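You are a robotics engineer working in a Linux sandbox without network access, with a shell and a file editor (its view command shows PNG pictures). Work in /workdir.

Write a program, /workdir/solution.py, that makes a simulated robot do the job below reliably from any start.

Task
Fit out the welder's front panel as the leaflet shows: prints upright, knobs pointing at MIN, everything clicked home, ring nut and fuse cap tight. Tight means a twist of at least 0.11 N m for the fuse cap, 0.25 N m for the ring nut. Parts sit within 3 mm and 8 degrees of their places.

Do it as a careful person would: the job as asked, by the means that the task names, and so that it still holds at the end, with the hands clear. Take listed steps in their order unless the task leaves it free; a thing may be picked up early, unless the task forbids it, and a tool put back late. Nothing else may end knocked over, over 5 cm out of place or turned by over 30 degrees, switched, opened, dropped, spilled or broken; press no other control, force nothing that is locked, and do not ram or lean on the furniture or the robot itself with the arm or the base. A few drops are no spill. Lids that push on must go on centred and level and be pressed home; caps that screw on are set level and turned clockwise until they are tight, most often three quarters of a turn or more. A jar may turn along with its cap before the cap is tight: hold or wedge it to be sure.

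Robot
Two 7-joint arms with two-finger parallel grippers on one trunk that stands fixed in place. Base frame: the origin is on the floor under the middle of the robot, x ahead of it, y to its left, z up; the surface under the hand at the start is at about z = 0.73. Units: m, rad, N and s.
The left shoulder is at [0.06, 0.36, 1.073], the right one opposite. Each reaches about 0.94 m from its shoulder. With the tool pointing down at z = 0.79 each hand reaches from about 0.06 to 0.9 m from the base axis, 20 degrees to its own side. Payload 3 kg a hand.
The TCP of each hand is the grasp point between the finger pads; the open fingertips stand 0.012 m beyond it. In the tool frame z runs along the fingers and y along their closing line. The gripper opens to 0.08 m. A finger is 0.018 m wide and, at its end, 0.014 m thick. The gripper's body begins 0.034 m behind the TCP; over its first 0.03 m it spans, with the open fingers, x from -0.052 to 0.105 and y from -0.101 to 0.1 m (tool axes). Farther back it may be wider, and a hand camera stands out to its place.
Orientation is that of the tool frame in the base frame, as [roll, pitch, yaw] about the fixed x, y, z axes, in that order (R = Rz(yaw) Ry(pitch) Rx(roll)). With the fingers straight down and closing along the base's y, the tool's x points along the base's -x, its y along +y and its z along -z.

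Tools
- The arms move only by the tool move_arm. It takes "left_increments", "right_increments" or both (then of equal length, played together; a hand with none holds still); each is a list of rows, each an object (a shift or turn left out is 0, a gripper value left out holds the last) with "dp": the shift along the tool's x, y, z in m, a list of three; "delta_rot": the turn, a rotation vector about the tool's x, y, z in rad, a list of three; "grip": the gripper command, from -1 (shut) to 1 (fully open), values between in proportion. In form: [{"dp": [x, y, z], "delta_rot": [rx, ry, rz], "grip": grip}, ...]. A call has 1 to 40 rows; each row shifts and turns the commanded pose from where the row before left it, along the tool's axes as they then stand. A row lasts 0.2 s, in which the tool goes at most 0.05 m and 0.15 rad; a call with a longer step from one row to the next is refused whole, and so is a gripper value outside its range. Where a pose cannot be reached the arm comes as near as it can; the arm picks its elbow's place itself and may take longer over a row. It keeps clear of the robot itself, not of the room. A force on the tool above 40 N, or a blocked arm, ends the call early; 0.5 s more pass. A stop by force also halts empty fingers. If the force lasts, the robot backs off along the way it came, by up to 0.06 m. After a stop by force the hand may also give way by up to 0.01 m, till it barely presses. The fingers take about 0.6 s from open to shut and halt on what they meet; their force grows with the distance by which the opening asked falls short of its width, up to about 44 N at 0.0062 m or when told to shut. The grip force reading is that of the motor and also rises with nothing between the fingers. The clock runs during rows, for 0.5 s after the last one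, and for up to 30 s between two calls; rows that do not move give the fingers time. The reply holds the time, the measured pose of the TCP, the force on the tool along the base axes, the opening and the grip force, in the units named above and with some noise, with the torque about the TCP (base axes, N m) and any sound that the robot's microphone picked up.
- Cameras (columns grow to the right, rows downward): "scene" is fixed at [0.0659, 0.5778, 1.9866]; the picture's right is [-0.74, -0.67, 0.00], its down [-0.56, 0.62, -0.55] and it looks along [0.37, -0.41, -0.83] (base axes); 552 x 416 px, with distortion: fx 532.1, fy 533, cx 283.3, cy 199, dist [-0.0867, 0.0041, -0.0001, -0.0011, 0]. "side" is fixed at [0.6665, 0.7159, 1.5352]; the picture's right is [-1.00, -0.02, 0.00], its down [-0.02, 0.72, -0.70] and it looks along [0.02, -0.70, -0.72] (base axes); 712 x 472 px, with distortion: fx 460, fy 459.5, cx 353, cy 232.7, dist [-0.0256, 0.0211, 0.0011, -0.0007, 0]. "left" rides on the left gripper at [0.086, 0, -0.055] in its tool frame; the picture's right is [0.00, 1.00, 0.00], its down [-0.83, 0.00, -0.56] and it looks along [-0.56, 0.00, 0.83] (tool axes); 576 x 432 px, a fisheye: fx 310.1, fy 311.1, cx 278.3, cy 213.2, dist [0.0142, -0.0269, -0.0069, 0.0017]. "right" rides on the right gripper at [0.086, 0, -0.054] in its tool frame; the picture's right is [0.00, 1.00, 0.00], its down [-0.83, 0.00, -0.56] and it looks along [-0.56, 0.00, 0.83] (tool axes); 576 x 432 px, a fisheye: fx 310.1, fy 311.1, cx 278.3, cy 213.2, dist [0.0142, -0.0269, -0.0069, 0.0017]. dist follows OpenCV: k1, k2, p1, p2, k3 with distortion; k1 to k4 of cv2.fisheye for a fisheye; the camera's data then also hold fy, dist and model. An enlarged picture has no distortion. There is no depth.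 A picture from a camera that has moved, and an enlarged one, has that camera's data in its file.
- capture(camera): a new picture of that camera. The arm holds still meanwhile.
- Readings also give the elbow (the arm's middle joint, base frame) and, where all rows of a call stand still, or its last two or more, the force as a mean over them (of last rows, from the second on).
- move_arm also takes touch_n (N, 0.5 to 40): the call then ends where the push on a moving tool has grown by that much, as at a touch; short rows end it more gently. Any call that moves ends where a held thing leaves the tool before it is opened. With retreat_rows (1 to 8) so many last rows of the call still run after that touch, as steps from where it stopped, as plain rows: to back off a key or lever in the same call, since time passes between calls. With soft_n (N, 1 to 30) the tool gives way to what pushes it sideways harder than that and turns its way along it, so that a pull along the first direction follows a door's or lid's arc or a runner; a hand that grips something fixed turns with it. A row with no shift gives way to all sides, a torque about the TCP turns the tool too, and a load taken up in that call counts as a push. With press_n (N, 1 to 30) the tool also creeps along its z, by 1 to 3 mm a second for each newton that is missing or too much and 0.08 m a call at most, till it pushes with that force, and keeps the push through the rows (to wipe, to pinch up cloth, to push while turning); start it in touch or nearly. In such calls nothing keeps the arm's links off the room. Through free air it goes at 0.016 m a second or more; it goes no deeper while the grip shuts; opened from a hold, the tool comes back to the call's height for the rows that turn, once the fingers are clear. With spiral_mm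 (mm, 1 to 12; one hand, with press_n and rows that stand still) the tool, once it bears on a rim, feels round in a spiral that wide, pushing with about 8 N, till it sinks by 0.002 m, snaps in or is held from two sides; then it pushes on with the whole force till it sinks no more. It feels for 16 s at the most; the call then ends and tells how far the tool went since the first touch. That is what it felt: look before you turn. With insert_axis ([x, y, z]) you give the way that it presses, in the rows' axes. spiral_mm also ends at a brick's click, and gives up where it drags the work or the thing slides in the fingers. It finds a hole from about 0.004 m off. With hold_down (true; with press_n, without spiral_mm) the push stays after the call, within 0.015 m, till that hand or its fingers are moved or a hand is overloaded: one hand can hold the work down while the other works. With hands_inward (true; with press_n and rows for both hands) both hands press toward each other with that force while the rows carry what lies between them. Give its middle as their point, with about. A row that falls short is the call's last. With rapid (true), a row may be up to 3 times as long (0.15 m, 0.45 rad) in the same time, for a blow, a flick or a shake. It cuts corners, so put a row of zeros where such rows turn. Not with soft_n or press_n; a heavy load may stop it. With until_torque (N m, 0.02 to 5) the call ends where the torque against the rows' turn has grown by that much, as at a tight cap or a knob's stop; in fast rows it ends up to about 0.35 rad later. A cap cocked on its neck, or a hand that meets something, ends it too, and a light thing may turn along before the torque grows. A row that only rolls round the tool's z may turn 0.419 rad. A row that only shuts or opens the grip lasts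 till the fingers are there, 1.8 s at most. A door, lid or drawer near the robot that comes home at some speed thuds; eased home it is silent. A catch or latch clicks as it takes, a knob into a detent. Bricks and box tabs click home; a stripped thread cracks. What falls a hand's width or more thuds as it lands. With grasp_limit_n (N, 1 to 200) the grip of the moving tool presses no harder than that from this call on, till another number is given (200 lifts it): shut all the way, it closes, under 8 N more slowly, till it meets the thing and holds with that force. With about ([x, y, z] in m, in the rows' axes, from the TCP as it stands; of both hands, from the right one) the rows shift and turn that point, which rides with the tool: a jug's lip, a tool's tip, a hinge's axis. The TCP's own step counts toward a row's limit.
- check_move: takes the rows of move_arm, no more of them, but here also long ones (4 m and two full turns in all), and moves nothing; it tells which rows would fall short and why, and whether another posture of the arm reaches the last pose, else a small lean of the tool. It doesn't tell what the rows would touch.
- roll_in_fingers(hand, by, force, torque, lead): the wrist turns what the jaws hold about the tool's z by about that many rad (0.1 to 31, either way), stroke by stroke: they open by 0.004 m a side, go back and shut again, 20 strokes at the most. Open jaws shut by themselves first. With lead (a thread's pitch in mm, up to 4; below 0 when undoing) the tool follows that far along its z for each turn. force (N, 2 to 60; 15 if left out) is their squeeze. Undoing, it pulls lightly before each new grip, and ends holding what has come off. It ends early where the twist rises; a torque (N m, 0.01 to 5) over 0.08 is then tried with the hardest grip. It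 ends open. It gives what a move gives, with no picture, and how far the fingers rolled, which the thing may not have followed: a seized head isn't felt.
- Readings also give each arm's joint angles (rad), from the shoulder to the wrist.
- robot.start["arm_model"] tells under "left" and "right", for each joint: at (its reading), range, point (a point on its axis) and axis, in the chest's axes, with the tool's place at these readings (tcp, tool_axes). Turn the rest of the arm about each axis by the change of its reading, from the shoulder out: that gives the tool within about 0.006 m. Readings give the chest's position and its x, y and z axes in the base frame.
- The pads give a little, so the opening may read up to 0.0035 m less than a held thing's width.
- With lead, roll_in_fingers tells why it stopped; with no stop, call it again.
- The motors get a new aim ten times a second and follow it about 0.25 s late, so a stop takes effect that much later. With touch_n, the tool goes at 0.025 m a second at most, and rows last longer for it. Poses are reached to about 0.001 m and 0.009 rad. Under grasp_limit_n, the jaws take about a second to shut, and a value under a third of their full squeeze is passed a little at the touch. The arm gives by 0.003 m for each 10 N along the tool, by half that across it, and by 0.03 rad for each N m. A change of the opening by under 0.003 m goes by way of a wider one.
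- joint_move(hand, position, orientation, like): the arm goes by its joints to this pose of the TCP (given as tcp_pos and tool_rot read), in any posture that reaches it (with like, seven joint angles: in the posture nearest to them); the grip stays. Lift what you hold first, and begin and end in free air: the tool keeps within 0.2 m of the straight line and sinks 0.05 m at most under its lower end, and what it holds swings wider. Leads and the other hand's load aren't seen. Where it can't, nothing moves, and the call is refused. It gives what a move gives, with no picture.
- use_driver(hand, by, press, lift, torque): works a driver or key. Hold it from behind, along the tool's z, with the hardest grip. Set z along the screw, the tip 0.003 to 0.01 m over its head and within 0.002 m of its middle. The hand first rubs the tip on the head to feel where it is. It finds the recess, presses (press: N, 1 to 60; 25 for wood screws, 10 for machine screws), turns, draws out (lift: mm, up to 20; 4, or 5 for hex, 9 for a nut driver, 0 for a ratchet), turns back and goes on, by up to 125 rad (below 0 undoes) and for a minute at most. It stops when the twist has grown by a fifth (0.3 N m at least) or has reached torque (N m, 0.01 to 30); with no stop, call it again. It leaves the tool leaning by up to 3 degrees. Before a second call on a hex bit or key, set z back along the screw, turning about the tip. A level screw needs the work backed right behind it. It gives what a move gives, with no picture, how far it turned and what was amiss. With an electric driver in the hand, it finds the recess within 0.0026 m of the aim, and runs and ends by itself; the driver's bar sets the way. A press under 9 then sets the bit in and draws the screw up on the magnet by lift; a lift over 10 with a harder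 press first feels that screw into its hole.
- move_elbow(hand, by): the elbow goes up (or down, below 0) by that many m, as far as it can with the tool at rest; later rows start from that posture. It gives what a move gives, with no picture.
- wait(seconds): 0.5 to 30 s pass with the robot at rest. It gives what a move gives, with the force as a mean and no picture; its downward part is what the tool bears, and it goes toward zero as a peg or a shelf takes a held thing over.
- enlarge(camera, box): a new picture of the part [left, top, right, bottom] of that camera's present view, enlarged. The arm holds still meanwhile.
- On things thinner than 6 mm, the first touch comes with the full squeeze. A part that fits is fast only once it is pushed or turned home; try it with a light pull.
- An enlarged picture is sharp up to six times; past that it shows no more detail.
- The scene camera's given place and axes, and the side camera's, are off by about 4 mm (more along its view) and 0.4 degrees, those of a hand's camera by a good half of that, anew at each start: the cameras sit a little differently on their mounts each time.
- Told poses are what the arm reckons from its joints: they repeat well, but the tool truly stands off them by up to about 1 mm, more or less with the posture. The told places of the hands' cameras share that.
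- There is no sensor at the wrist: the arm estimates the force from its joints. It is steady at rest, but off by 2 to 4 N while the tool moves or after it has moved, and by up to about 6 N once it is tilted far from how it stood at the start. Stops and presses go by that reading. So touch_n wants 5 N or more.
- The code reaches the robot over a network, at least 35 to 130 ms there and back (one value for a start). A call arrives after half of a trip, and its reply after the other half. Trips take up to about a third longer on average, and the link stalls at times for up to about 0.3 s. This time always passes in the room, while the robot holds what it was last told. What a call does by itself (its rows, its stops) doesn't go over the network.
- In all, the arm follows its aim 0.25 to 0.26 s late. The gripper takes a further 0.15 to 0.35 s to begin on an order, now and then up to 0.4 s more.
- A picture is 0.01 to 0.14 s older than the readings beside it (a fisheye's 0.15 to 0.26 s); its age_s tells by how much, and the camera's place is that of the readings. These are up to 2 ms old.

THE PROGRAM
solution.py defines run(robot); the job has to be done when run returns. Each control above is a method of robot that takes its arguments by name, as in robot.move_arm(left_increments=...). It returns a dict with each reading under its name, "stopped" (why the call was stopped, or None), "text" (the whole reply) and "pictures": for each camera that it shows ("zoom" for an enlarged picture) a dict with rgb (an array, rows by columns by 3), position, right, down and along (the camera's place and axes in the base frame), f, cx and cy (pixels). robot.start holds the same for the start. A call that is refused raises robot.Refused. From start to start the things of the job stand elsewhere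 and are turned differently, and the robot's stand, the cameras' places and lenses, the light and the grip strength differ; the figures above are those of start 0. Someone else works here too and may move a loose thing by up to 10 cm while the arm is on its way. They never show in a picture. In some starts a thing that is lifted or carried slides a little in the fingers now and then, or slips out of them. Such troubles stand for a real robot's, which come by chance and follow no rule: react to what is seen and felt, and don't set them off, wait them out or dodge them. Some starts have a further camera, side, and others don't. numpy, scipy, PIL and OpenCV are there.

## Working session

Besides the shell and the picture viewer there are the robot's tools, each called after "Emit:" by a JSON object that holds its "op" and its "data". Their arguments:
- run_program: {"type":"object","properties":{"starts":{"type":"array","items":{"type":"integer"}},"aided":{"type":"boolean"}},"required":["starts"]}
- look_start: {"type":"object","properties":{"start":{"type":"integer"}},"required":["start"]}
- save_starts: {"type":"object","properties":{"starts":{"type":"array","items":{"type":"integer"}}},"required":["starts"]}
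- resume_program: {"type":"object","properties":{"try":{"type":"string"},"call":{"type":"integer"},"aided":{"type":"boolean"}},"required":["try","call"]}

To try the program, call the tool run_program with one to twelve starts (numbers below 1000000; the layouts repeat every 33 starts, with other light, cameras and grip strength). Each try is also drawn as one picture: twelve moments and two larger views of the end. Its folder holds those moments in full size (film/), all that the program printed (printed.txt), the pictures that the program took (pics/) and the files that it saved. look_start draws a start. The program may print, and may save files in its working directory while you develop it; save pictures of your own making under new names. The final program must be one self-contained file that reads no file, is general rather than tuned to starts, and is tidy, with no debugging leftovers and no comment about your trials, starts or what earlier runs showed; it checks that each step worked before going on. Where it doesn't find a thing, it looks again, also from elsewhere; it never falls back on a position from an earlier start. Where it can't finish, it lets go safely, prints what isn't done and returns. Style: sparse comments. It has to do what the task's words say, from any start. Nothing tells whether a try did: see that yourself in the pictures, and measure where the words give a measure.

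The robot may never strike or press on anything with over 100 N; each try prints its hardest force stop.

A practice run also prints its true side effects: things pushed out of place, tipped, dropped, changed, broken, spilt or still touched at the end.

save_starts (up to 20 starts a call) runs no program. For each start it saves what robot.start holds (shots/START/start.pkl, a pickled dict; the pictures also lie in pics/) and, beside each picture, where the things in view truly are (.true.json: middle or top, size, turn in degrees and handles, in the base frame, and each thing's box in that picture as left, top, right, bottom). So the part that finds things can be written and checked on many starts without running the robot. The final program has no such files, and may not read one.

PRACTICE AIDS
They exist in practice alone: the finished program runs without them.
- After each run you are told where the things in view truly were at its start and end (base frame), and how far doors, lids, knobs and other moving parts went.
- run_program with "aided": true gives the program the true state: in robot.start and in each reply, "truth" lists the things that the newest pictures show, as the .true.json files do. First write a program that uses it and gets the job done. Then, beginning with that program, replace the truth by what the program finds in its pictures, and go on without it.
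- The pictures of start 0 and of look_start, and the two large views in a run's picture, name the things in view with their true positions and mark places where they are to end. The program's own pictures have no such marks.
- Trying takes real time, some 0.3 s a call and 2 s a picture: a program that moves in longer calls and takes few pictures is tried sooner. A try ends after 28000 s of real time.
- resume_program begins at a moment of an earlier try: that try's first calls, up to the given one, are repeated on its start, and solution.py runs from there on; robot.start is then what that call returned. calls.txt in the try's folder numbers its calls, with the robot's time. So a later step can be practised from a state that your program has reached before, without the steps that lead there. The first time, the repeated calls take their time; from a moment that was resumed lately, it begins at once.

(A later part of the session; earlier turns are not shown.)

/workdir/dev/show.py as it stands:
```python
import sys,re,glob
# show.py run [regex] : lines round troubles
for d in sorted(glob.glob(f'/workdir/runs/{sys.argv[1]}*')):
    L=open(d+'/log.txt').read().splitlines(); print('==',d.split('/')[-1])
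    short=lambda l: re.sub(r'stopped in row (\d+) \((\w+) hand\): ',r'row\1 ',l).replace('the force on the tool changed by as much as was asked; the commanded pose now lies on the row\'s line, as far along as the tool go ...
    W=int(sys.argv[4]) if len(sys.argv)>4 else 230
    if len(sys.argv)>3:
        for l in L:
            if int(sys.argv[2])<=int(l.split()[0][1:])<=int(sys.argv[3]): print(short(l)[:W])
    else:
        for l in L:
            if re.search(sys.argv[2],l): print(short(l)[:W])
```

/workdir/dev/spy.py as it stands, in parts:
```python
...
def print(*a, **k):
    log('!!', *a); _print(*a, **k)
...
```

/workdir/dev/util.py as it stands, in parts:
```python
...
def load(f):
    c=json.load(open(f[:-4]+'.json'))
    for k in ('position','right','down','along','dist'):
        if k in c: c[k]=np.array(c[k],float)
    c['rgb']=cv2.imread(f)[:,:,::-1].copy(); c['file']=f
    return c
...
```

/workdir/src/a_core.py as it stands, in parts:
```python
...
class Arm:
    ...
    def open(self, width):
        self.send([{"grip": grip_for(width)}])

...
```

Emit:
{"op": "run_program", "data": {"starts": [143,158,164,156,135,139,140,144,157,160,162,163], "aided": true}}

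```text
start 143: the program ran to its end; ended at 1386 s after 727 calls; force stops 0; side effects: none; picture: runs/025_start143/film.png
truly, at the start (base frame, m): insulating bush middle [0.472, -0.265, 0.741], turned 129.0 degrees; torch connector middle [0.48, -0.17, 0.748], turned 94.0 degrees; panel fuse middle [0.574, -0.24, 0.75], turned -90.0 degrees; volt meter middle [0.845, 0.367, 0.742], turned -70.0 degrees; amp meter middle [0.39, 0.225, 0.742], turned 178.0 degrees; gas rocker middle [0.444, 0.125, 0.745], turned 151.0 degrees; power rocker middle [0.626, 0.206, 0.745], turned -171.0 degrees; voltage knob middle [0.567, 0.201, 0.743], turned -57.0 degrees; speed knob middle [0.565, 0.423, 0.763], turned -93.0 degrees; ready lens middle [0.506, -0.022, 0.745], turned 60.0 degrees; overheat lens middle [0.72, -0.405, 0.745], turned -166.0 degrees; minus terminal middle [0.465, 0.258, 0.745], turned 165.0 degrees; plus terminal middle [0.607, 0.511, 0.745], turned -139.0 degrees; ring nut middle [0.711, -0.257, 0.765], turned 31.0 degrees; fuse cap middle [0.574, -0.347, 0.765], turned -90.0 degrees; control parts board middle [0.633, 0.34, 0.742], turned -93.0 degrees
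truly, at the end (base frame, m): insulating bush middle [0.601, -0.003, 0.777], turned 173.0 degrees; torch connector middle [0.601, -0.003, 0.788], turned -90.0 degrees; volt meter middle [0.726, 0.118, 0.766], turned -90.0 degrees; amp meter middle [0.726, 0.048, 0.766], turned -90.0 degrees; gas rocker middle [0.726, -0.018, 0.769], turned -90.0 degrees; power rocker middle [0.726, -0.07, 0.769], turned -91.0 degrees; voltage knob middle [0.664, 0.118, 0.782], turned -90.0 degrees; speed knob middle [0.664, 0.048, 0.782], turned -89.0 degrees; ready lens middle [0.676, -0.018, 0.769], turned -38.0 degrees; overheat lens middle [0.676, -0.07, 0.769], turned 164.0 degrees; minus terminal middle [0.594, 0.13, 0.768], turned 155.0 degrees; plus terminal middle [0.594, 0.078, 0.768], turned -149.0 degrees; ring nut middle [0.711, -0.257, 0.765], turned 31.0 degrees; fuse cap middle [0.604, -0.074, 0.784], turned -88.0 degrees
the power rocker slipped out of the fingers
the insulating bush slipped out of the fingers
the ring nut has moved
the ring nut has moved
the ring nut has moved
not done: the ring nut
the voltage knob slipped out of the fingers
the speed knob slipped out of the fingers
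not done: ring nut
elbow -0.421 wall -0.530 j4 2.77 calls 727 clock 1386 real 2458

start 158: the program ran to its end; ended at 2019 s after 1052 calls; force stops 0; side effects: none; picture: runs/025_start158/film.png
truly, at the start (base frame, m): insulating bush middle [0.79, -0.068, 0.745], turned -90.0 degrees; torch connector middle [0.424, -0.188, 0.748], turned -47.0 degrees; panel fuse middle [0.574, -0.239, 0.75], turned -90.0 degrees; volt meter middle [0.422, 0.37, 0.742], turned -159.0 degrees; amp meter middle [0.622, 0.495, 0.742], turned 104.0 degrees; gas rocker middle [0.877, 0.35, 0.745], turned -135.0 degrees; power rocker middle [0.745, 0.471, 0.745], turned 76.0 degrees; voltage knob middle [0.59, 0.249, 0.763], turned 1.0 degrees; speed knob middle [0.585, 0.331, 0.763], turned 153.0 degrees; ready lens middle [0.826, -0.251, 0.745], turned 178.0 degrees; overheat lens middle [0.485, -0.133, 0.745], turned 111.0 degrees; minus terminal middle [0.488, 0.27, 0.745], turned 134.0 degrees; plus terminal middle [0.431, 0.159, 0.745], turned -68.0 degrees; ring nut middle [0.712, -0.27, 0.765], turned -90.0 degrees; fuse cap middle [0.574, -0.346, 0.765], turned -90.0 degrees; torch parts board middle [0.65, -0.27, 0.742], turned -90.0 degrees
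truly, at the end (base frame, m): torch connector middle [0.6, -0.002, 0.788], turned -91.0 degrees; panel fuse middle [0.604, -0.073, 0.774], turned -95.0 degrees; volt meter middle [0.726, 0.118, 0.766], turned -90.0 degrees; amp meter middle [0.726, 0.048, 0.766], turned -90.0 degrees; gas rocker middle [0.726, -0.018, 0.769], turned -90.0 degrees; power rocker middle [0.726, -0.07, 0.769], turned -90.0 degrees; voltage knob middle [0.664, 0.118, 0.782], turned -90.0 degrees; speed knob middle [0.664, 0.048, 0.782], turned -90.0 degrees; ready lens middle [0.451, 0.001, 0.738], turned -59.0 degrees; overheat lens middle [0.676, -0.07, 0.769], turned 71.0 degrees; minus terminal middle [0.594, 0.13, 0.768], turned 128.0 degrees; plus terminal middle [0.594, 0.078, 0.768], turned -88.0 degrees; ring nut middle [0.6, -0.002, 0.785], turned -30.0 degrees; fuse cap middle [0.604, -0.074, 0.784], turned -82.0 degrees
the ready lens slipped out of the fingers
not done: the ready lens
the torch connector slipped out of the fingers
the ring nut has moved
the ring nut slipped out of the fingers
the ring nut has moved
the fuse cap has moved
not done: ready lens
elbow -0.435 wall -0.528 j4 2.73 calls 1052 clock 2019 real 3381

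start 164: the program ran to its end; ended at 3214 s after 1364 calls; force stops 0; side effects: none; picture: runs/025_start164/film.png
truly, at the start (base frame, m): insulating bush middle [0.599, -0.155, 0.741], turned 95.0 degrees; torch connector middle [0.464, 0.04, 0.748], turned -136.0 degrees; panel fuse middle [0.58, -0.246, 0.75], turned -92.0 degrees; volt meter middle [0.507, 0.435, 0.742], turned -8.0 degrees; amp meter middle [0.405, 0.44, 0.742], turned 71.0 degrees; gas rocker middle [0.427, 0.187, 0.745], turned -51.0 degrees; power rocker middle [0.919, 0.276, 0.745], turned 138.0 degrees; voltage knob middle [0.593, 0.249, 0.763], turned 4.0 degrees; speed knob middle [0.583, 0.406, 0.763], turned -86.0 degrees; ready lens middle [0.401, -0.382, 0.745], turned -25.0 degrees; overheat lens middle [0.451, -0.046, 0.745], turned 83.0 degrees; minus terminal middle [0.902, 0.357, 0.745], turned -34.0 degrees; plus terminal middle [0.5, 0.188, 0.745], turned 83.0 degrees; ring nut middle [0.718, -0.28, 0.765], turned -92.0 degrees; fuse cap middle [0.577, -0.353, 0.765], turned -92.0 degrees; control parts board middle [0.66, 0.332, 0.742], turned -86.0 degrees
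truly, at the end (base frame, m): insulating bush middle [0.6, -0.001, 0.777], turned 128.0 degrees; torch connector middle [0.6, 0.0, 0.788], turned -174.0 degrees; panel fuse middle [0.585, -0.19, 0.758], turned -164.0 degrees; volt meter middle [0.726, 0.118, 0.766], turned -90.0 degrees; amp meter middle [0.726, 0.048, 0.766], turned -90.0 degrees; gas rocker middle [0.726, -0.018, 0.769], turned -90.0 degrees; power rocker middle [0.919, 0.276, 0.745], turned 138.0 degrees; voltage knob middle [0.664, 0.118, 0.782], turned -89.0 degrees; speed knob middle [0.664, 0.048, 0.782], turned -91.0 degrees; ready lens middle [0.676, -0.018, 0.769], turned -124.0 degrees; overheat lens middle [0.676, -0.07, 0.769], turned 73.0 degrees; minus terminal middle [0.594, 0.13, 0.768], turned -174.0 degrees; plus terminal middle [0.594, 0.078, 0.768], turned 63.0 degrees; ring nut middle [0.45, -0.001, 0.741], turned -150.0 degrees; fuse cap middle [0.604, -0.074, 0.784], turned -87.0 degrees
the volt meter slipped out of the fingers
the amp meter has moved
the amp meter slipped out of the fingers
there is no way to take the power rocker
not done: the power rocker
the ready lens slipped out of the fingers
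the ready lens has moved
the insulating bush slipped out of the fingers
the fingers do not get to the insulating bush
the torch connector slipped out of the fingers
the ring nut has moved
the ring nut has moved
the ring nut slipped out of the fingers
the ring nut does not get tight
the ring nut does not get tight
the ring nut does not get tight
not done: the ring nut
the fuse slipped out of the fingers
there is no way to take the fuse
not done: the fuse
the fuse cap slipped out of the fingers
the minus terminal slipped out of the fingers
not done: power rocker, ring nut, fuse
elbow -0.451 wall -0.528 j4 2.85 calls 1364 clock 3214 real 5018

start 156: the program ran to its end; ended at 1046 s after 570 calls; force stops 0; side effects: none; picture: runs/025_start156/film.png
truly, at the start (base frame, m): insulating bush middle [0.553, -0.383, 0.741], turned 25.0 degrees; torch connector middle [0.949, -0.362, 0.748], turned 90.0 degrees; panel fuse middle [0.627, -0.312, 0.75], turned -91.0 degrees; volt meter middle [0.521, 0.349, 0.742], turned -14.0 degrees; amp meter middle [0.608, 0.445, 0.742], turned -105.0 degrees; gas rocker middle [0.549, 0.21, 0.745], turned 115.0 degrees; power rocker middle [0.744, 0.456, 0.745], turned -103.0 degrees; voltage knob middle [0.628, 0.202, 0.763], turned 0.0 degrees; speed knob middle [0.628, 0.359, 0.763], turned -90.0 degrees; ready lens middle [0.533, 0.01, 0.745], turned 1.0 degrees; overheat lens middle [0.459, -0.091, 0.745], turned -164.0 degrees; minus terminal middle [0.823, 0.158, 0.745], turned 141.0 degrees; plus terminal middle [0.889, 0.42, 0.745], turned -37.0 degrees; ring nut middle [0.769, -0.322, 0.765], turned -19.0 degrees; fuse cap middle [0.628, -0.408, 0.765], turned -11.0 degrees; control parts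 board middle [0.7, 0.28, 0.742], turned -90.0 degrees
truly, at the end (base frame, m): insulating bush middle [0.651, -0.052, 0.777], turned 87.0 degrees; torch connector middle [0.881, -0.378, 0.748], turned 111.0 degrees; volt meter middle [0.776, 0.068, 0.766], turned -90.0 degrees; amp meter middle [0.776, -0.002, 0.766], turned -90.0 degrees; gas rocker middle [0.776, -0.068, 0.769], turned -91.0 degrees; power rocker middle [0.776, -0.12, 0.769], turned -91.0 degrees; voltage knob middle [0.628, 0.202, 0.763], turned 0.0 degrees; speed knob middle [0.628, 0.359, 0.763], turned -90.0 degrees; ready lens middle [0.726, -0.068, 0.769], turned -30.0 degrees; overheat lens middle [0.726, -0.12, 0.769], turned 143.0 degrees; minus terminal middle [0.823, 0.158, 0.745], turned 141.0 degrees; plus terminal middle [0.889, 0.42, 0.745], turned -37.0 degrees; ring nut middle [0.769, -0.322, 0.765], turned -19.0 degrees; fuse cap middle [0.628, -0.408, 0.765], turned -11.0 degrees
the volt meter has moved
the amp meter slipped out of the fingers
the gas rocker slipped out of the fingers
the overheat lens slipped out of the fingers
row 1 steps farther than a row can; nothing moved
not done: torch connector, ring nut, fuse, fuse cap, plus terminal, minus terminal, voltage knob, speed knob
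elbow -0.484 wall -0.580 j4 2.71 calls 569 clock 1046 real 2147

start 135: the program ran to its end; ended at 2026 s after 966 calls; force stops 0; side effects: none; picture: runs/025_start135/film.png
truly, at the start (base frame, m): insulating bush middle [0.438, -0.261, 0.741], turned -32.0 degrees; torch connector middle [0.573, -0.532, 0.748], turned -155.0 degrees; panel fuse middle [0.589, -0.323, 0.75], turned -94.0 degrees; volt meter middle [0.45, -0.021, 0.742], turned -168.0 degrees; amp meter middle [0.593, 0.402, 0.742], turned -114.0 degrees; gas rocker middle [0.488, 0.044, 0.745], turned -119.0 degrees; power rocker middle [0.791, 0.292, 0.745], turned 175.0 degrees; voltage knob middle [0.578, 0.152, 0.763], turned 0.0 degrees; speed knob middle [0.578, 0.309, 0.763], turned -90.0 degrees; ready lens middle [0.461, -0.197, 0.745], turned 125.0 degrees; overheat lens middle [0.501, -0.276, 0.745], turned 30.0 degrees; minus terminal middle [0.788, 0.11, 0.745], turned -119.0 degrees; plus terminal middle [0.853, 0.38, 0.745], turned -175.0 degrees; ring nut middle [0.734, -0.366, 0.765], turned -94.0 degrees; fuse cap middle [0.581, -0.43, 0.765], turned -94.0 degrees; control parts board middle [0.65, 0.23, 0.742], turned -90.0 degrees
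truly, at the end (base frame, m): torch connector middle [0.601, -0.102, 0.788], turned -90.0 degrees; volt meter middle [0.726, 0.018, 0.766], turned -90.0 degrees; amp meter middle [0.726, -0.052, 0.766], turned -90.0 degrees; gas rocker middle [0.726, -0.118, 0.769], turned -90.0 degrees; power rocker middle [0.726, -0.17, 0.769], turned -90.0 degrees; voltage knob middle [0.664, 0.018, 0.782], turned -90.0 degrees; speed knob middle [0.664, -0.052, 0.782], turned -90.0 degrees; ready lens middle [0.676, -0.118, 0.769], turned 107.0 degrees; overheat lens middle [0.676, -0.17, 0.769], turned -10.0 degrees; minus terminal middle [0.594, 0.03, 0.768], turned 162.0 degrees; plus terminal middle [0.594, -0.022, 0.768], turned 155.0 degrees; ring nut middle [0.6, -0.102, 0.785], turned -81.0 degrees; fuse cap middle [0.604, -0.174, 0.784], turned -85.0 degrees
the amp meter slipped out of the fingers
the ready lens slipped out of the fingers
the ring nut slipped out of the fingers
the fuse slipped out of the fingers
the fuse is not to be found
not done: the fuse
the fuse cap slipped out of the fingers
not done: fuse
elbow -0.495 wall -0.630 j4 2.77 calls 966 clock 2026 real 3366

start 139: the program did not end by itself; ended at 634 s after 361 calls; force stops 0; side effects: none; picture: runs/025_start139/film.png
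truly, at the start (base frame, m): insulating bush middle [0.871, -0.479, 0.741], turned 126.0 degrees; torch connector middle [0.483, -0.281, 0.748], turned 15.0 degrees; panel fuse middle [0.589, -0.446, 0.75], turned -93.0 degrees; volt meter middle [0.575, -0.029, 0.742], turned 86.0 degrees; amp meter middle [0.468, -0.196, 0.742], turned -9.0 degrees; gas rocker middle [0.527, 0.186, 0.745], turned -172.0 degrees; power rocker middle [0.471, 0.155, 0.745], turned -104.0 degrees; voltage knob middle [0.628, 0.052, 0.763], turned 0.0 degrees; speed knob middle [0.628, 0.209, 0.763], turned -90.0 degrees; ready lens middle [0.813, -0.403, 0.745], turned -100.0 degrees; overheat lens middle [0.553, -0.229, 0.745], turned -107.0 degrees; minus terminal middle [0.644, 0.306, 0.745], turned -146.0 degrees; plus terminal middle [0.764, 0.287, 0.745], turned 3.0 degrees; ring nut middle [0.726, -0.484, 0.765], turned -93.0 degrees; fuse cap middle [0.583, -0.553, 0.765], turned -93.0 degrees; torch parts board middle [0.664, -0.481, 0.742], turned -93.0 degrees
truly, at the end (base frame, m): insulating bush middle [0.871, -0.479, 0.741], turned 126.0 degrees; torch connector middle [0.483, -0.281, 0.748], turned 15.0 degrees; panel fuse middle [0.589, -0.446, 0.75], turned -93.0 degrees; volt meter middle [0.776, -0.082, 0.766], turned -90.0 degrees; amp meter middle [0.776, -0.152, 0.766], turned -90.0 degrees; gas rocker middle [0.776, -0.218, 0.769], turned -90.0 degrees; power rocker middle [0.776, -0.27, 0.769], turned -90.0 degrees; voltage knob middle [0.628, 0.052, 0.763], turned 0.0 degrees; speed knob middle [0.628, 0.209, 0.763], turned -90.0 degrees; ready lens middle [0.726, -0.218, 0.769], turned -42.0 degrees; overheat lens middle [0.635, -0.248, 0.785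], turned -82.0 degrees; minus terminal middle [0.644, 0.306, 0.745], turned -146.0 degrees; plus terminal middle [0.764, 0.287, 0.745], turned 3.0 degrees; ring nut middle [0.726, -0.484, 0.765], turned -93.0 degrees; fuse cap middle [0.583, -0.553, 0.765], turned -93.0 degrees; torch parts board middle [0.664, -0.481, 0.742], turned -93.0 degrees
the volt meter has moved
the ready lens slipped out of the fingers
the overheat lens slipped out of the fingers

start 140: the program ran to its end; ended at 2287 s after 1036 calls; force stops 0; side effects: none; picture: runs/025_start140/film.png
truly, at the start (base frame, m): insulating bush middle [0.452, -0.422, 0.741], turned -72.0 degrees; torch connector middle [0.469, -0.1, 0.748], turned 91.0 degrees; panel fuse middle [0.541, -0.342, 0.75], turned -92.0 degrees; volt meter middle [0.649, 0.401, 0.742], turned -119.0 degrees; amp meter middle [0.386, 0.282, 0.742], turned 112.0 degrees; gas rocker middle [0.779, 0.148, 0.745], turned -126.0 degrees; power rocker middle [0.787, 0.358, 0.745], turned 141.0 degrees; voltage knob middle [0.578, 0.152, 0.763], turned 0.0 degrees; speed knob middle [0.56, 0.28, 0.763], turned 3.0 degrees; ready lens middle [0.789, -0.307, 0.745], turned 113.0 degrees; overheat lens middle [0.549, -0.511, 0.745], turned -103.0 degrees; minus terminal middle [0.477, 0.048, 0.745], turned -154.0 degrees; plus terminal middle [0.399, 0.128, 0.745], turned -129.0 degrees; ring nut middle [0.679, -0.376, 0.765], turned -92.0 degrees; fuse cap middle [0.538, -0.449, 0.765], turned -92.0 degrees; torch parts board middle [0.617, -0.374, 0.742], turned -92.0 degrees
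truly, at the end (base frame, m): insulating bush middle [0.6, -0.102, 0.777], turned 145.0 degrees; torch connector middle [0.599, -0.103, 0.788], turned 79.0 degrees; volt meter middle [0.726, 0.018, 0.766], turned -90.0 degrees; amp meter middle [0.726, -0.052, 0.766], turned -89.0 degrees; gas rocker middle [0.726, -0.118, 0.769], turned -90.0 degrees; power rocker middle [0.726, -0.17, 0.769], turned -90.0 degrees; voltage knob middle [0.664, 0.018, 0.782], turned -89.0 degrees; speed knob middle [0.664, -0.052, 0.782], turned -90.0 degrees; ready lens middle [0.401, -0.012, 0.738], turned 61.0 degrees; overheat lens middle [0.676, -0.17, 0.769], turned -74.0 degrees; minus terminal middle [0.594, 0.03, 0.768], turned -154.0 degrees; plus terminal middle [0.594, -0.022, 0.768], turned -149.0 degrees; ring nut middle [0.6, -0.102, 0.791], turned 144.0 degrees; fuse cap middle [0.604, -0.174, 0.784], turned -85.0 degrees
the volt meter slipped out of the fingers
the amp meter slipped out of the fingers
the ready lens slipped out of the fingers
the ready lens slipped out of the fingers
the ready lens slipped out of the fingers
not done: the ready lens
the insulating bush slipped out of the fingers
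the ring nut does not get tight
the ring nut is not to be found
not done: the ring nut
the fuse slipped out of the fingers
the fuse is not to be found
not done: the fuse
the voltage knob slipped out of the fingers
not done: ready lens, ring nut, fuse
elbow -0.490 wall -0.628 j4 2.81 calls 1036 clock 2287 real 3752

start 144: the program ran to its end; ended at 2312 s after 1113 calls; force stops 0; side effects: none; picture: runs/025_start144/film.png
truly, at the start (base frame, m): insulating bush middle [0.457, -0.12, 0.741], turned -157.0 degrees; torch connector middle [0.522, -0.341, 0.748], turned 130.0 degrees; panel fuse middle [0.626, -0.346, 0.75], turned -89.0 degrees; volt meter middle [0.489, 0.015, 0.742], turned 159.0 degrees; amp meter middle [0.474, 0.213, 0.742], turned 115.0 degrees; gas rocker middle [0.749, 0.373, 0.745], turned 29.0 degrees; power rocker middle [0.8, 0.252, 0.745], turned 110.0 degrees; voltage knob middle [0.578, 0.151, 0.763], turned 0.0 degrees; speed knob middle [0.587, 0.253, 0.763], turned 112.0 degrees; ready lens middle [0.576, -0.494, 0.745], turned -162.0 degrees; overheat lens middle [0.474, -0.046, 0.745], turned -147.0 degrees; minus terminal middle [0.425, 0.103, 0.745], turned 95.0 degrees; plus terminal middle [0.858, 0.329, 0.745], turned -146.0 degrees; ring nut middle [0.765, -0.375, 0.765], turned -89.0 degrees; fuse cap middle [0.627, -0.453, 0.765], turned -89.0 degrees; control parts board middle [0.65, 0.23, 0.742], turned -90.0 degrees
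truly, at the end (base frame, m): insulating bush middle [0.449, -0.175, 0.741], turned 149.0 degrees; torch connector middle [0.6, -0.103, 0.78], turned -92.0 degrees; volt meter middle [0.726, 0.018, 0.766], turned -89.0 degrees; amp meter middle [0.7, -0.03, 0.784], turned -74.0 degrees; gas rocker middle [0.726, -0.118, 0.769], turned -89.0 degrees; power rocker middle [0.726, -0.17, 0.769], turned -90.0 degrees; voltage knob middle [0.664, 0.018, 0.782], turned -91.0 degrees; speed knob middle [0.664, -0.052, 0.782], turned -90.0 degrees; ready lens middle [0.676, -0.118, 0.769], turned -132.0 degrees; overheat lens middle [0.45, -0.001, 0.738], turned 89.0 degrees; minus terminal middle [0.594, 0.03, 0.768], turned 114.0 degrees; plus terminal middle [0.594, -0.022, 0.768], turned 138.0 degrees; ring nut middle [0.6, -0.102, 0.785], turned 50.0 degrees; fuse cap middle [0.604, -0.174, 0.784], turned -90.0 degrees
the amp meter slipped out of the fingers
the amp meter is not to be found
not done: the amp meter
the overheat lens slipped out of the fingers
not done: the overheat lens
the insulating bush slipped out of the fingers
the insulating bush has moved
the insulating bush has moved
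the fingers missed the insulating bush
the fingers missed the insulating bush
the insulating bush has moved
not done: the insulating bush
the torch connector is not seated
the torch connector is not seated
the torch connector is not seated
not done: the torch connector
the plus terminal slipped out of the fingers
the minus terminal slipped out of the fingers
not done: amp meter, overheat lens, insulating bush, torch connector
elbow -0.544 wall -0.630 j4 2.72 calls 1113 clock 2312 real 3722

start 157: the program ran to its end; ended at 2115 s after 1015 calls; force stops 0; side effects: none; picture: runs/025_start157/film.png
truly, at the start (base frame, m): insulating bush middle [0.564, -0.548, 0.741], turned -16.0 degrees; torch connector middle [0.49, -0.27, 0.748], turned 113.0 degrees; panel fuse middle [0.677, -0.418, 0.75], turned -90.0 degrees; volt meter middle [0.576, -0.242, 0.742], turned -87.0 degrees; amp meter middle [0.616, 0.277, 0.742], turned 129.0 degrees; gas rocker middle [0.911, 0.293, 0.745], turned 30.0 degrees; power rocker middle [0.502, -0.099, 0.745], turned -20.0 degrees; voltage knob middle [0.7, 0.054, 0.763], turned 70.0 degrees; speed knob middle [0.732, 0.224, 0.763], turned -96.0 degrees; ready lens middle [0.681, -0.599, 0.745], turned 57.0 degrees; overheat lens middle [0.896, -0.486, 0.745], turned 45.0 degrees; minus terminal middle [0.545, 0.099, 0.745], turned -31.0 degrees; plus terminal middle [0.639, 0.177, 0.745], turned 95.0 degrees; ring nut middle [0.816, -0.449, 0.765], turned -90.0 degrees; fuse cap middle [0.677, -0.525, 0.765], turned -90.0 degrees; control parts board middle [0.796, 0.139, 0.742], turned -96.0 degrees
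truly, at the end (base frame, m): 
the gas rocker slipped out of the fingers
the power rocker slipped out of the fingers
the insulating bush slipped out of the fingers
the insulating bush has moved
the insulating bush has moved
the fingers missed the insulating bush
the insulating bush has moved
not done: the insulating bush
the torch connector has moved
the torch connector is not seated
the torch connector is not seated
the torch connector is not seated
not done: the torch connector
the plus terminal slipped out of the fingers
the minus terminal slipped out of the fingers
not done: the minus terminal
not done: insulating bush, torch connector, minus terminal
elbow -0.496 wall -0.730 j4 2.72 calls 1015 clock 2115 real 3388

start 160: the program ran to its end; ended at 2442 s after 1175 calls; force stops 0; side effects: none; picture: runs/025_start160/film.png
truly, at the start (base frame, m): insulating bush middle [0.554, -0.164, 0.741], turned -27.0 degrees; torch connector middle [0.476, -0.202, 0.748], turned 170.0 degrees; panel fuse middle [0.657, -0.335, 0.75], turned -83.0 degrees; volt meter middle [0.882, 0.348, 0.742], turned -100.0 degrees; amp meter middle [0.88, 0.268, 0.742], turned -104.0 degrees; gas rocker middle [0.456, 0.025, 0.745], turned 171.0 degrees; power rocker middle [0.46, 0.117, 0.745], turned 126.0 degrees; voltage knob middle [0.627, 0.195, 0.763], turned 1.0 degrees; speed knob middle [0.634, 0.371, 0.763], turned 157.0 degrees; ready lens middle [0.6, -0.506, 0.745], turned -169.0 degrees; overheat lens middle [0.556, -0.024, 0.745], turned -71.0 degrees; minus terminal middle [0.524, 0.323, 0.745], turned 59.0 degrees; plus terminal middle [0.69, 0.451, 0.745], turned -68.0 degrees; ring nut middle [0.799, -0.348, 0.765], turned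 -83.0 degrees; fuse cap middle [0.67, -0.441, 0.765], turned -83.0 degrees; control parts board middle [0.697, 0.275, 0.742], turned -89.0 degrees
truly, at the end (base frame, m): insulating bush middle [0.65, -0.052, 0.777], turned 0.0 degrees; torch connector middle [0.65, -0.053, 0.788], turned -89.0 degrees; panel fuse middle [0.651, -0.172, 0.754], turned -90.0 degrees; volt meter middle [0.776, 0.068, 0.766], turned -90.0 degrees; amp meter middle [0.776, -0.002, 0.766], turned -90.0 degrees; gas rocker middle [0.776, -0.068, 0.769], turned -90.0 degrees; power rocker middle [0.776, -0.12, 0.769], turned -90.0 degrees; voltage knob middle [0.714, 0.068, 0.782], turned -90.0 degrees; speed knob middle [0.714, -0.002, 0.782], turned -90.0 degrees; ready lens middle [0.726, -0.068, 0.769], turned -59.0 degrees; overheat lens middle [0.726, -0.12, 0.769], turned -44.0 degrees; minus terminal middle [0.644, 0.08, 0.768], turned 69.0 degrees; plus terminal middle [0.644, 0.028, 0.768], turned -121.0 degrees; ring nut middle [0.65, -0.052, 0.785], turned -108.0 degrees; fuse cap middle [0.654, -0.124, 0.784], turned -94.0 degrees
the volt meter slipped out of the fingers
the gas rocker has moved
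the gas rocker slipped out of the fingers
the power rocker slipped out of the fingers
the overheat lens slipped out of the fingers
the fuse slipped out of the fingers
the fuse has moved
the fuse is not to be found
not done: the fuse
the fuse cap slipped out of the fingers
the plus terminal slipped out of the fingers
not done: fuse
elbow -0.468 wall -0.580 j4 2.81 calls 1175 clock 2442 real 3832

start 162: the program ran to its end; ended at 2194 s after 1042 calls; force stops 0; side effects: pressed on wallx- with the arm or base; picture: runs/025_start162/film.png
truly, at the start (base frame, m): insulating bush middle [0.491, -0.221, 0.741], turned -102.0 degrees; torch connector middle [0.415, -0.183, 0.748], turned 113.0 degrees; panel fuse middle [0.56, -0.327, 0.75], turned -91.0 degrees; volt meter middle [0.89, 0.224, 0.742], turned 8.0 degrees; amp meter middle [0.828, 0.375, 0.742], turned 44.0 degrees; gas rocker middle [0.611, 0.356, 0.745], turned 93.0 degrees; power rocker middle [0.58, 0.418, 0.745], turned -114.0 degrees; voltage knob middle [0.578, 0.152, 0.763], turned 0.0 degrees; speed knob middle [0.576, 0.238, 0.763], turned -119.0 degrees; ready lens middle [0.58, -0.519, 0.745], turned 73.0 degrees; overheat lens middle [0.819, -0.338, 0.745], turned -160.0 degrees; minus terminal middle [0.823, 0.172, 0.745], turned -112.0 degrees; plus terminal middle [0.444, 0.091, 0.745], turned 61.0 degrees; ring nut middle [0.699, -0.358, 0.765], turned -91.0 degrees; fuse cap middle [0.573, -0.414, 0.765], turned 102.0 degrees; control parts board middle [0.65, 0.23, 0.742], turned -90.0 degrees
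truly, at the end (base frame, m): torch connector middle [0.601, -0.102, 0.788], turned -90.0 degrees; panel fuse middle [0.577, -0.265, 0.77], turned -96.0 degrees; volt meter middle [0.726, 0.018, 0.766], turned -90.0 degrees; amp meter middle [0.726, -0.052, 0.766], turned -90.0 degrees; gas rocker middle [0.726, -0.118, 0.769], turned -90.0 degrees; power rocker middle [0.726, -0.17, 0.769], turned -90.0 degrees; voltage knob middle [0.664, 0.018, 0.782], turned -90.0 degrees; speed knob middle [0.664, -0.052, 0.782], turned -90.0 degrees; ready lens middle [0.676, -0.118, 0.769], turned 76.0 degrees; overheat lens middle [0.676, -0.138, 0.778], turned -68.0 degrees; minus terminal middle [0.594, 0.03, 0.768], turned -143.0 degrees; plus terminal middle [0.594, -0.022, 0.768], turned -115.0 degrees; ring nut middle [0.6, -0.102, 0.785], turned -83.0 degrees; fuse cap middle [0.604, -0.174, 0.784], turned -90.0 degrees
the gas rocker slipped out of the fingers
the power rocker slipped out of the fingers
the overheat lens slipped out of the fingers
the overheat lens is not to be found
not done: the overheat lens
the ring nut has moved
the fuse slipped out of the fingers
the fuse is not to be found
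not done: the fuse
the fuse cap slipped out of the fingers
the plus terminal slipped out of the fingers
not done: overheat lens, fuse
elbow -0.552 wall -0.630 j4 2.82 calls 1042 clock 2194 real 3609

start 163: the program ran to its end; ended at 1903 s after 903 calls; force stops 0; side effects: none; picture: runs/025_start163/film.png
truly, at the start (base frame, m): insulating bush middle [0.836, -0.421, 0.741], turned 139.0 degrees; torch connector middle [0.47, -0.083, 0.748], turned -47.0 degrees; panel fuse middle [0.539, -0.327, 0.75], turned -109.0 degrees; volt meter middle [0.491, 0.101, 0.742], turned 139.0 degrees; amp meter middle [0.597, 0.38, 0.742], turned 45.0 degrees; gas rocker middle [0.412, 0.265, 0.745], turned -113.0 degrees; power rocker middle [0.76, 0.372, 0.745], turned -151.0 degrees; voltage knob middle [0.578, 0.152, 0.763], turned 0.0 degrees; speed knob middle [0.578, 0.309, 0.763], turned -90.0 degrees; ready lens middle [0.458, -0.204, 0.745], turned -79.0 degrees; overheat lens middle [0.763, -0.291, 0.745], turned 148.0 degrees; minus terminal middle [0.445, 0.034, 0.745], turned 33.0 degrees; plus terminal middle [0.854, 0.239, 0.745], turned 177.0 degrees; ring nut middle [0.661, -0.4, 0.765], turned -109.0 degrees; fuse cap middle [0.512, -0.373, 0.765], turned -143.0 degrees; control parts board middle [0.65, 0.23, 0.742], turned -90.0 degrees
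truly, at the end (base frame, m): insulating bush middle [0.6, -0.102, 0.777], turned -150.0 degrees; torch connector middle [0.6, -0.102, 0.788], turned -91.0 degrees; volt meter middle [0.726, 0.018, 0.766], turned -90.0 degrees; amp meter middle [0.726, -0.052, 0.766], turned -90.0 degrees; gas rocker middle [0.726, -0.118, 0.769], turned -89.0 degrees; power rocker middle [0.726, -0.17, 0.769], turned -90.0 degrees; voltage knob middle [0.664, 0.018, 0.782], turned -90.0 degrees; speed knob middle [0.664, -0.052, 0.782], turned -89.0 degrees; ready lens middle [0.676, -0.118, 0.769], turned -19.0 degrees; overheat lens middle [0.676, -0.17, 0.769], turned 157.0 degrees; minus terminal middle [0.45, 0.0, 0.745], turned -130.0 degrees; plus terminal middle [0.594, -0.022, 0.768], turned 147.0 degrees; ring nut middle [0.6, -0.102, 0.785], turned -41.0 degrees; fuse cap middle [0.604, -0.174, 0.784], turned -96.0 degrees
the amp meter slipped out of the fingers
the fingers missed the insulating bush
the fuse cap slipped out of the fingers
the minus terminal slipped out of the fingers
not done: the minus terminal
not done: minus terminal
elbow -0.549 wall -0.630 j4 2.76 calls 903 clock 1903 real 3182
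```

```bash
cd /workdir; python3 dev/show.py 025_start139 335 400 250; tail -3 runs/025_start139/calls.txt; cat runs/025_start139/printed.txt | tail -5; ls runs/025_start139; python3 dev/show.py 025_start156 545 600 200; python3 dev/show.py 025_ 'blocked \(|was blocked|above 40|force on the tool (was|ex)' | cut -c1-150
```

```text
== 025_start139
#343   . joint_move left [-0.17, -0.45, 0.14, 2.19, 0.06, 1.39, -0.06]
359 632.4 s capture
360 634.2 s move_arm
361 634.3 s capture
the volt meter has moved
the ready lens slipped out of the fingers
the overheat lens slipped out of the fingers
calls.txt
film
film.png
log.txt
pics
printed.txt
solution.py
== 025_start156
#545 inspect torch connector right 2 [torch connector:39/39/w465 e-0.5,-0.3 y-0.5, torch connector:36/36/w131 e-0.4,-0.5,z3.5 T170/0, torch connector:39/39/w89 e-0.7,-0.5,z5.1 T150/0]
#546 plan torch connector right stage 12.0 pitch 40 at [-0.7 3.9 40.0] w 26 open 39 rel 47 goal [0.45 0 0.73] tilt 0
#552 last look 95/98/w1397 e-0.5,-0.3 y-0.5 bare 0.00 there 0.96 alone [-0.3892 -0.1497 0]
#552 turned 60/60/w216 e-0.6,-0.2 y-0.2
#558 grip 25.3 of 25.8 [0.7, 3.2, -0.6]
#560   . move_arm thud None [[0.944, -0.363, 0.994]]
#561   . move_arm None row1 the held thing left the tool [[0.944, -0.364, 0.995]]
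#561 !! row 1 steps farther than a row can; nothing moved
#569   . joint_move right [-0.16, -0.45, 0.13, 2.19, 0.06, 1.4, -0.06]
#569 !! not done: torch connector, ring nut, fuse, fuse cap, plus terminal, minus terminal, voltage knob, speed knob
== 025_start135
== 025_start139
== 025_start140
== 025_start143
== 025_start144
== 025_start156
#183   . move_arm None row3 the arm was blocked (forearm on something outside) [[0.504, -0.227, 1.123]]
== 025_start157
== 025_start158
#768   . move_arm None row12 the arm was blocked (forearm on something outside) [[0.47, -0.293, 1.117]]
#777   . move_arm None row2 the arm was blocked (forearm on something outside) [[0.47, -0.295, 1.121]]
== 025_start160
== 025_start162
#212   . move_arm None row1 the arm was blocked [[0.477, -0.311, 1.161]]
#934   . move_arm None row3 the arm was blocked [[0.442, -0.222, 1.072]]
== 025_start163
#153   . move_arm None row3 the arm was blocked [[0.474, -0.259, 1.163]]
== 025_start164
```

```bash
cd /workdir && python3 - <<'EOF'
import pickle,numpy as np,glob
np.set_printoptions(precision=2,suppress=True,linewidth=200)
for s in (162,163,144,164):
    d=pickle.load(open(f'/workdir/runs/025_start{s}/data.pkl','rb')); w=d['bench']['right']; J=d['joints']
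    calls={int(l.split()[0]):l.split()[-1] for l in open(f'/workdir/runs/025_start{s}/calls.txt') if l.split()[0].isdigit()}
    bad=[i for i,j in enumerate(J) if j[3][1]<w+0.1]; print('==',s,w,[J[i][0] for i in bad])
    show=sorted({k for i in bad for k in (i-2,i-1,i,i+1)})[:14]
    for i in show:
        n,l,r,e,p=J[i]; print(n,calls.get(n),np.array(r),np.array(e),np.array(p[2]),np.array(p[3]))
EOF
```

```text
== 162 -0.63 [211, 212, 932, 933, 934]
209 move_arm [-1.89  0.59  2.21  2.31 -0.41  1.29 -0.18] [ 0.08 -0.51  1.36] [ 0.49 -0.27  1.1 ] [ 3.07 -0.02 -2.4 ]
210 move_arm [-2.03  0.64  2.33  2.25 -0.42  1.41  0.12] [ 0.05 -0.52  1.36] [ 0.48 -0.32  1.15] [ 3.11 -0.03 -2.77]
211 joint_move [-1.85  0.75  2.27  2.23 -0.57  1.52  0.26] [ 0.07 -0.55  1.34] [ 0.48 -0.31  1.16] [-3.11 -0.04 -2.77]
212 move_arm [-1.92  0.7   2.3   2.23 -0.53  1.49  0.22] [ 0.06 -0.53  1.35] [ 0.48 -0.31  1.16] [-3.11 -0.04 -2.77]
213 move_arm [-2.05  0.72  2.39  2.15 -0.52  1.58  0.5 ] [ 0.04 -0.53  1.35] [ 0.47 -0.35  1.21] [-3.08  0.01  3.14]
930 move_arm [-1.49  0.45  2.    2.38 -0.26  1.22 -1.02] [ 0.14 -0.46  1.37] [ 0.42 -0.16  1.01] [ 2.86  0.05 -1.41]
931 move_arm [-1.71  0.51  2.16  2.37 -0.3   1.29 -0.71] [ 0.11 -0.48  1.37] [ 0.44 -0.2   1.05] [ 2.91 -0.04 -1.75]
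932 joint_move [-1.45  0.78  1.98  2.35 -0.55  1.41 -0.49] [ 0.16 -0.55  1.32] [ 0.44 -0.2   1.05] [ 2.91 -0.04 -1.75]
933 move_arm [-1.45  0.78  1.99  2.35 -0.55  1.41 -0.49] [ 0.16 -0.55  1.32] [ 0.44 -0.2   1.05] [ 2.91 -0.04 -1.75]
934 move_arm [-1.55  0.78  2.06  2.34 -0.54  1.43 -0.35] [ 0.14 -0.55  1.33] [ 0.44 -0.22  1.07] [ 2.96 -0.07 -1.94]
935 joint_move [-0.16 -0.45  0.13  2.19  0.06  1.39 -0.05] [-0.   -0.34  1.39] [ 0.48 -0.36  1.2 ] [3.14 0.   3.14]
== 163 -0.63 [151, 152, 153]
149 move_arm [-1.58  0.45  2.13  2.23 -0.34  1.26 -0.27] [ 0.13 -0.46  1.38] [ 0.48 -0.16  1.09] [ 3.07 -0.05 -2.13]
150 move_arm [-1.81  0.57  2.27  2.24 -0.41  1.37  0.03] [ 0.09 -0.5   1.37] [ 0.48 -0.23  1.14] [ 3.11 -0.05 -2.52]
151 joint_move [-1.64  0.74  2.2   2.21 -0.56  1.48  0.16] [ 0.11 -0.54  1.34] [ 0.47 -0.24  1.15] [ 3.12 -0.04 -2.51]
152 move_arm [-1.64  0.74  2.2   2.21 -0.56  1.48  0.16] [ 0.11 -0.54  1.34] [ 0.47 -0.24  1.15] [ 3.12 -0.04 -2.51]
153 move_arm [-1.7   0.76  2.24  2.21 -0.57  1.51  0.23] [ 0.1  -0.55  1.34] [ 0.47 -0.26  1.16] [ 3.14 -0.03 -2.62]
154 joint_move [-0.16 -0.45  0.13  2.19  0.06  1.39 -0.05] [-0.   -0.34  1.39] [ 0.48 -0.36  1.2 ] [3.14 0.   3.14]
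== 144 -0.63 [754, 755, 756, 757, 758, 759, 760, 761, 766, 767]
752 move_arm [-1.78  0.48  2.21  2.47 -0.28  1.2  -1.03] [ 0.1  -0.47  1.38] [ 0.42 -0.2   1.02] [ 2.91  0.03 -1.46]
753 move_arm [-1.94  0.53  2.31  2.43 -0.31  1.28 -0.73] [ 0.08 -0.49  1.37] [ 0.43 -0.24  1.06] [ 2.96 -0.04 -1.81]
754 joint_move [-1.72  0.69  2.14  2.42 -0.47  1.35 -0.58] [ 0.1  -0.54  1.34] [ 0.43 -0.24  1.06] [ 2.96 -0.04 -1.81]
755 move_arm [-1.72  0.69  2.14  2.42 -0.47  1.35 -0.58] [ 0.1  -0.54  1.34] [ 0.43 -0.24  1.06] [ 2.96 -0.04 -1.81]
756 move_arm [-1.85  0.7   2.24  2.37 -0.47  1.41 -0.3 ] [ 0.08 -0.54  1.35] [ 0.45 -0.27  1.1 ] [ 3.03 -0.08 -2.18]
757 joint_move [-1.82  0.73  2.22  2.37 -0.49  1.42 -0.27] [ 0.08 -0.54  1.34] [ 0.45 -0.27  1.1 ] [ 3.03 -0.07 -2.17]
758 move_arm [-1.82  0.73  2.22  2.37 -0.49  1.42 -0.27] [ 0.08 -0.54  1.34] [ 0.45 -0.27  1.1 ] [ 3.03 -0.07 -2.17]
759 move_arm [-1.94  0.73  2.3   2.31 -0.48  1.46  0.  ] [ 0.06 -0.54  1.34] [ 0.46 -0.3   1.14] [ 3.1  -0.06 -2.54]
760 joint_move [-1.98  0.7   2.33  2.31 -0.46  1.45 -0.03] [ 0.05 -0.53  1.35] [ 0.46 -0.3   1.14] [ 3.1  -0.07 -2.54]
761 move_arm [-1.98  0.7   2.33  2.31 -0.46  1.45 -0.03] [ 0.05 -0.53  1.35] [ 0.46 -0.3   1.14] [ 3.1  -0.07 -2.54]
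762 move_arm [-2.09  0.68  2.39  2.23 -0.44  1.49  0.23] [ 0.03 -0.52  1.36] [ 0.47 -0.34  1.18] [ 3.14 -0.03 -2.91]
764 move_arm [-2.07  0.72  2.39  2.23 -0.47  1.51  0.26] [ 0.03 -0.53  1.35] [ 0.47 -0.34  1.19] [-3.13 -0.02 -2.9 ]
765 move_arm [-2.13  0.7   2.42  2.17 -0.47  1.53  0.44] [ 0.02 -0.52  1.35] [ 0.47 -0.36  1.21] [-3.13  0.02  3.14]
766 joint_move [-2.05  0.75  2.38  2.16 -0.52  1.56  0.48] [ 0.03 -0.54  1.34] [ 0.47 -0.36  1.21] [-3.13  0.02  3.14]
== 164 -0.528 [434, 435, 436, 437, 438, 439, 440, 441]
431 move_arm [0.14 0.04 0.28 2.27 0.01 0.72 0.1 ] [ 0.15 -0.33  1.39] [ 0.56 -0.14  0.99] [ 3.11  0.11 -2.83]
432 move_arm [ 0.35  0.59  0.23  1.95 -0.28  0.45  0.27] [ 0.28 -0.26  1.29] [0.6  0.   0.84] [ 3.13  0.19 -2.64]
434 move_arm [-0.5   1.15  1.08  2.05 -2.58  0.73  1.6 ] [ 0.36 -0.44  1.17] [0.6  0.01 0.82] [-2.91  0.89 -2.39]
435 move_arm [-0.5   1.15  1.08  2.05 -2.57  0.74  1.6 ] [ 0.36 -0.44  1.17] [0.6  0.01 0.82] [-2.92  0.89 -2.4 ]
436 move_arm [-0.47  1.2   1.04  2.01 -2.63  0.74  1.62] [ 0.37 -0.44  1.15] [0.6  0.01 0.79] [-2.91  0.88 -2.39]
437 move_arm [-0.47  1.21  1.04  2.02 -2.65  0.75  1.64] [ 0.37 -0.44  1.15] [0.6  0.01 0.79] [-2.9   0.89 -2.39]
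438 move_arm [-0.47  1.2   1.04  2.01 -2.63  0.75  1.62] [ 0.37 -0.44  1.15] [0.6  0.01 0.79] [-2.92  0.88 -2.4 ]
439 move_arm [-0.47  1.2   1.04  2.01 -2.63  0.75  1.62] [ 0.37 -0.44  1.15] [0.6  0.   0.79] [-2.91  0.88 -2.4 ]
440 move_arm [-0.51  1.13  1.1   2.06 -2.55  0.74  1.59] [ 0.36 -0.44  1.17] [0.6  0.01 0.83] [-2.92  0.89 -2.4 ]
441 move_arm [-0.63  0.91  1.28  2.12 -2.24  0.67  1.45] [ 0.32 -0.45  1.25] [0.6  0.01 0.95] [-2.92  0.89 -2.4 ]
442 joint_move [-0.33  0.55  0.91  2.05 -2.23  0.38  1.77] [ 0.28 -0.36  1.32] [0.6  0.01 0.95] [-2.92  0.89 -2.4 ]
```

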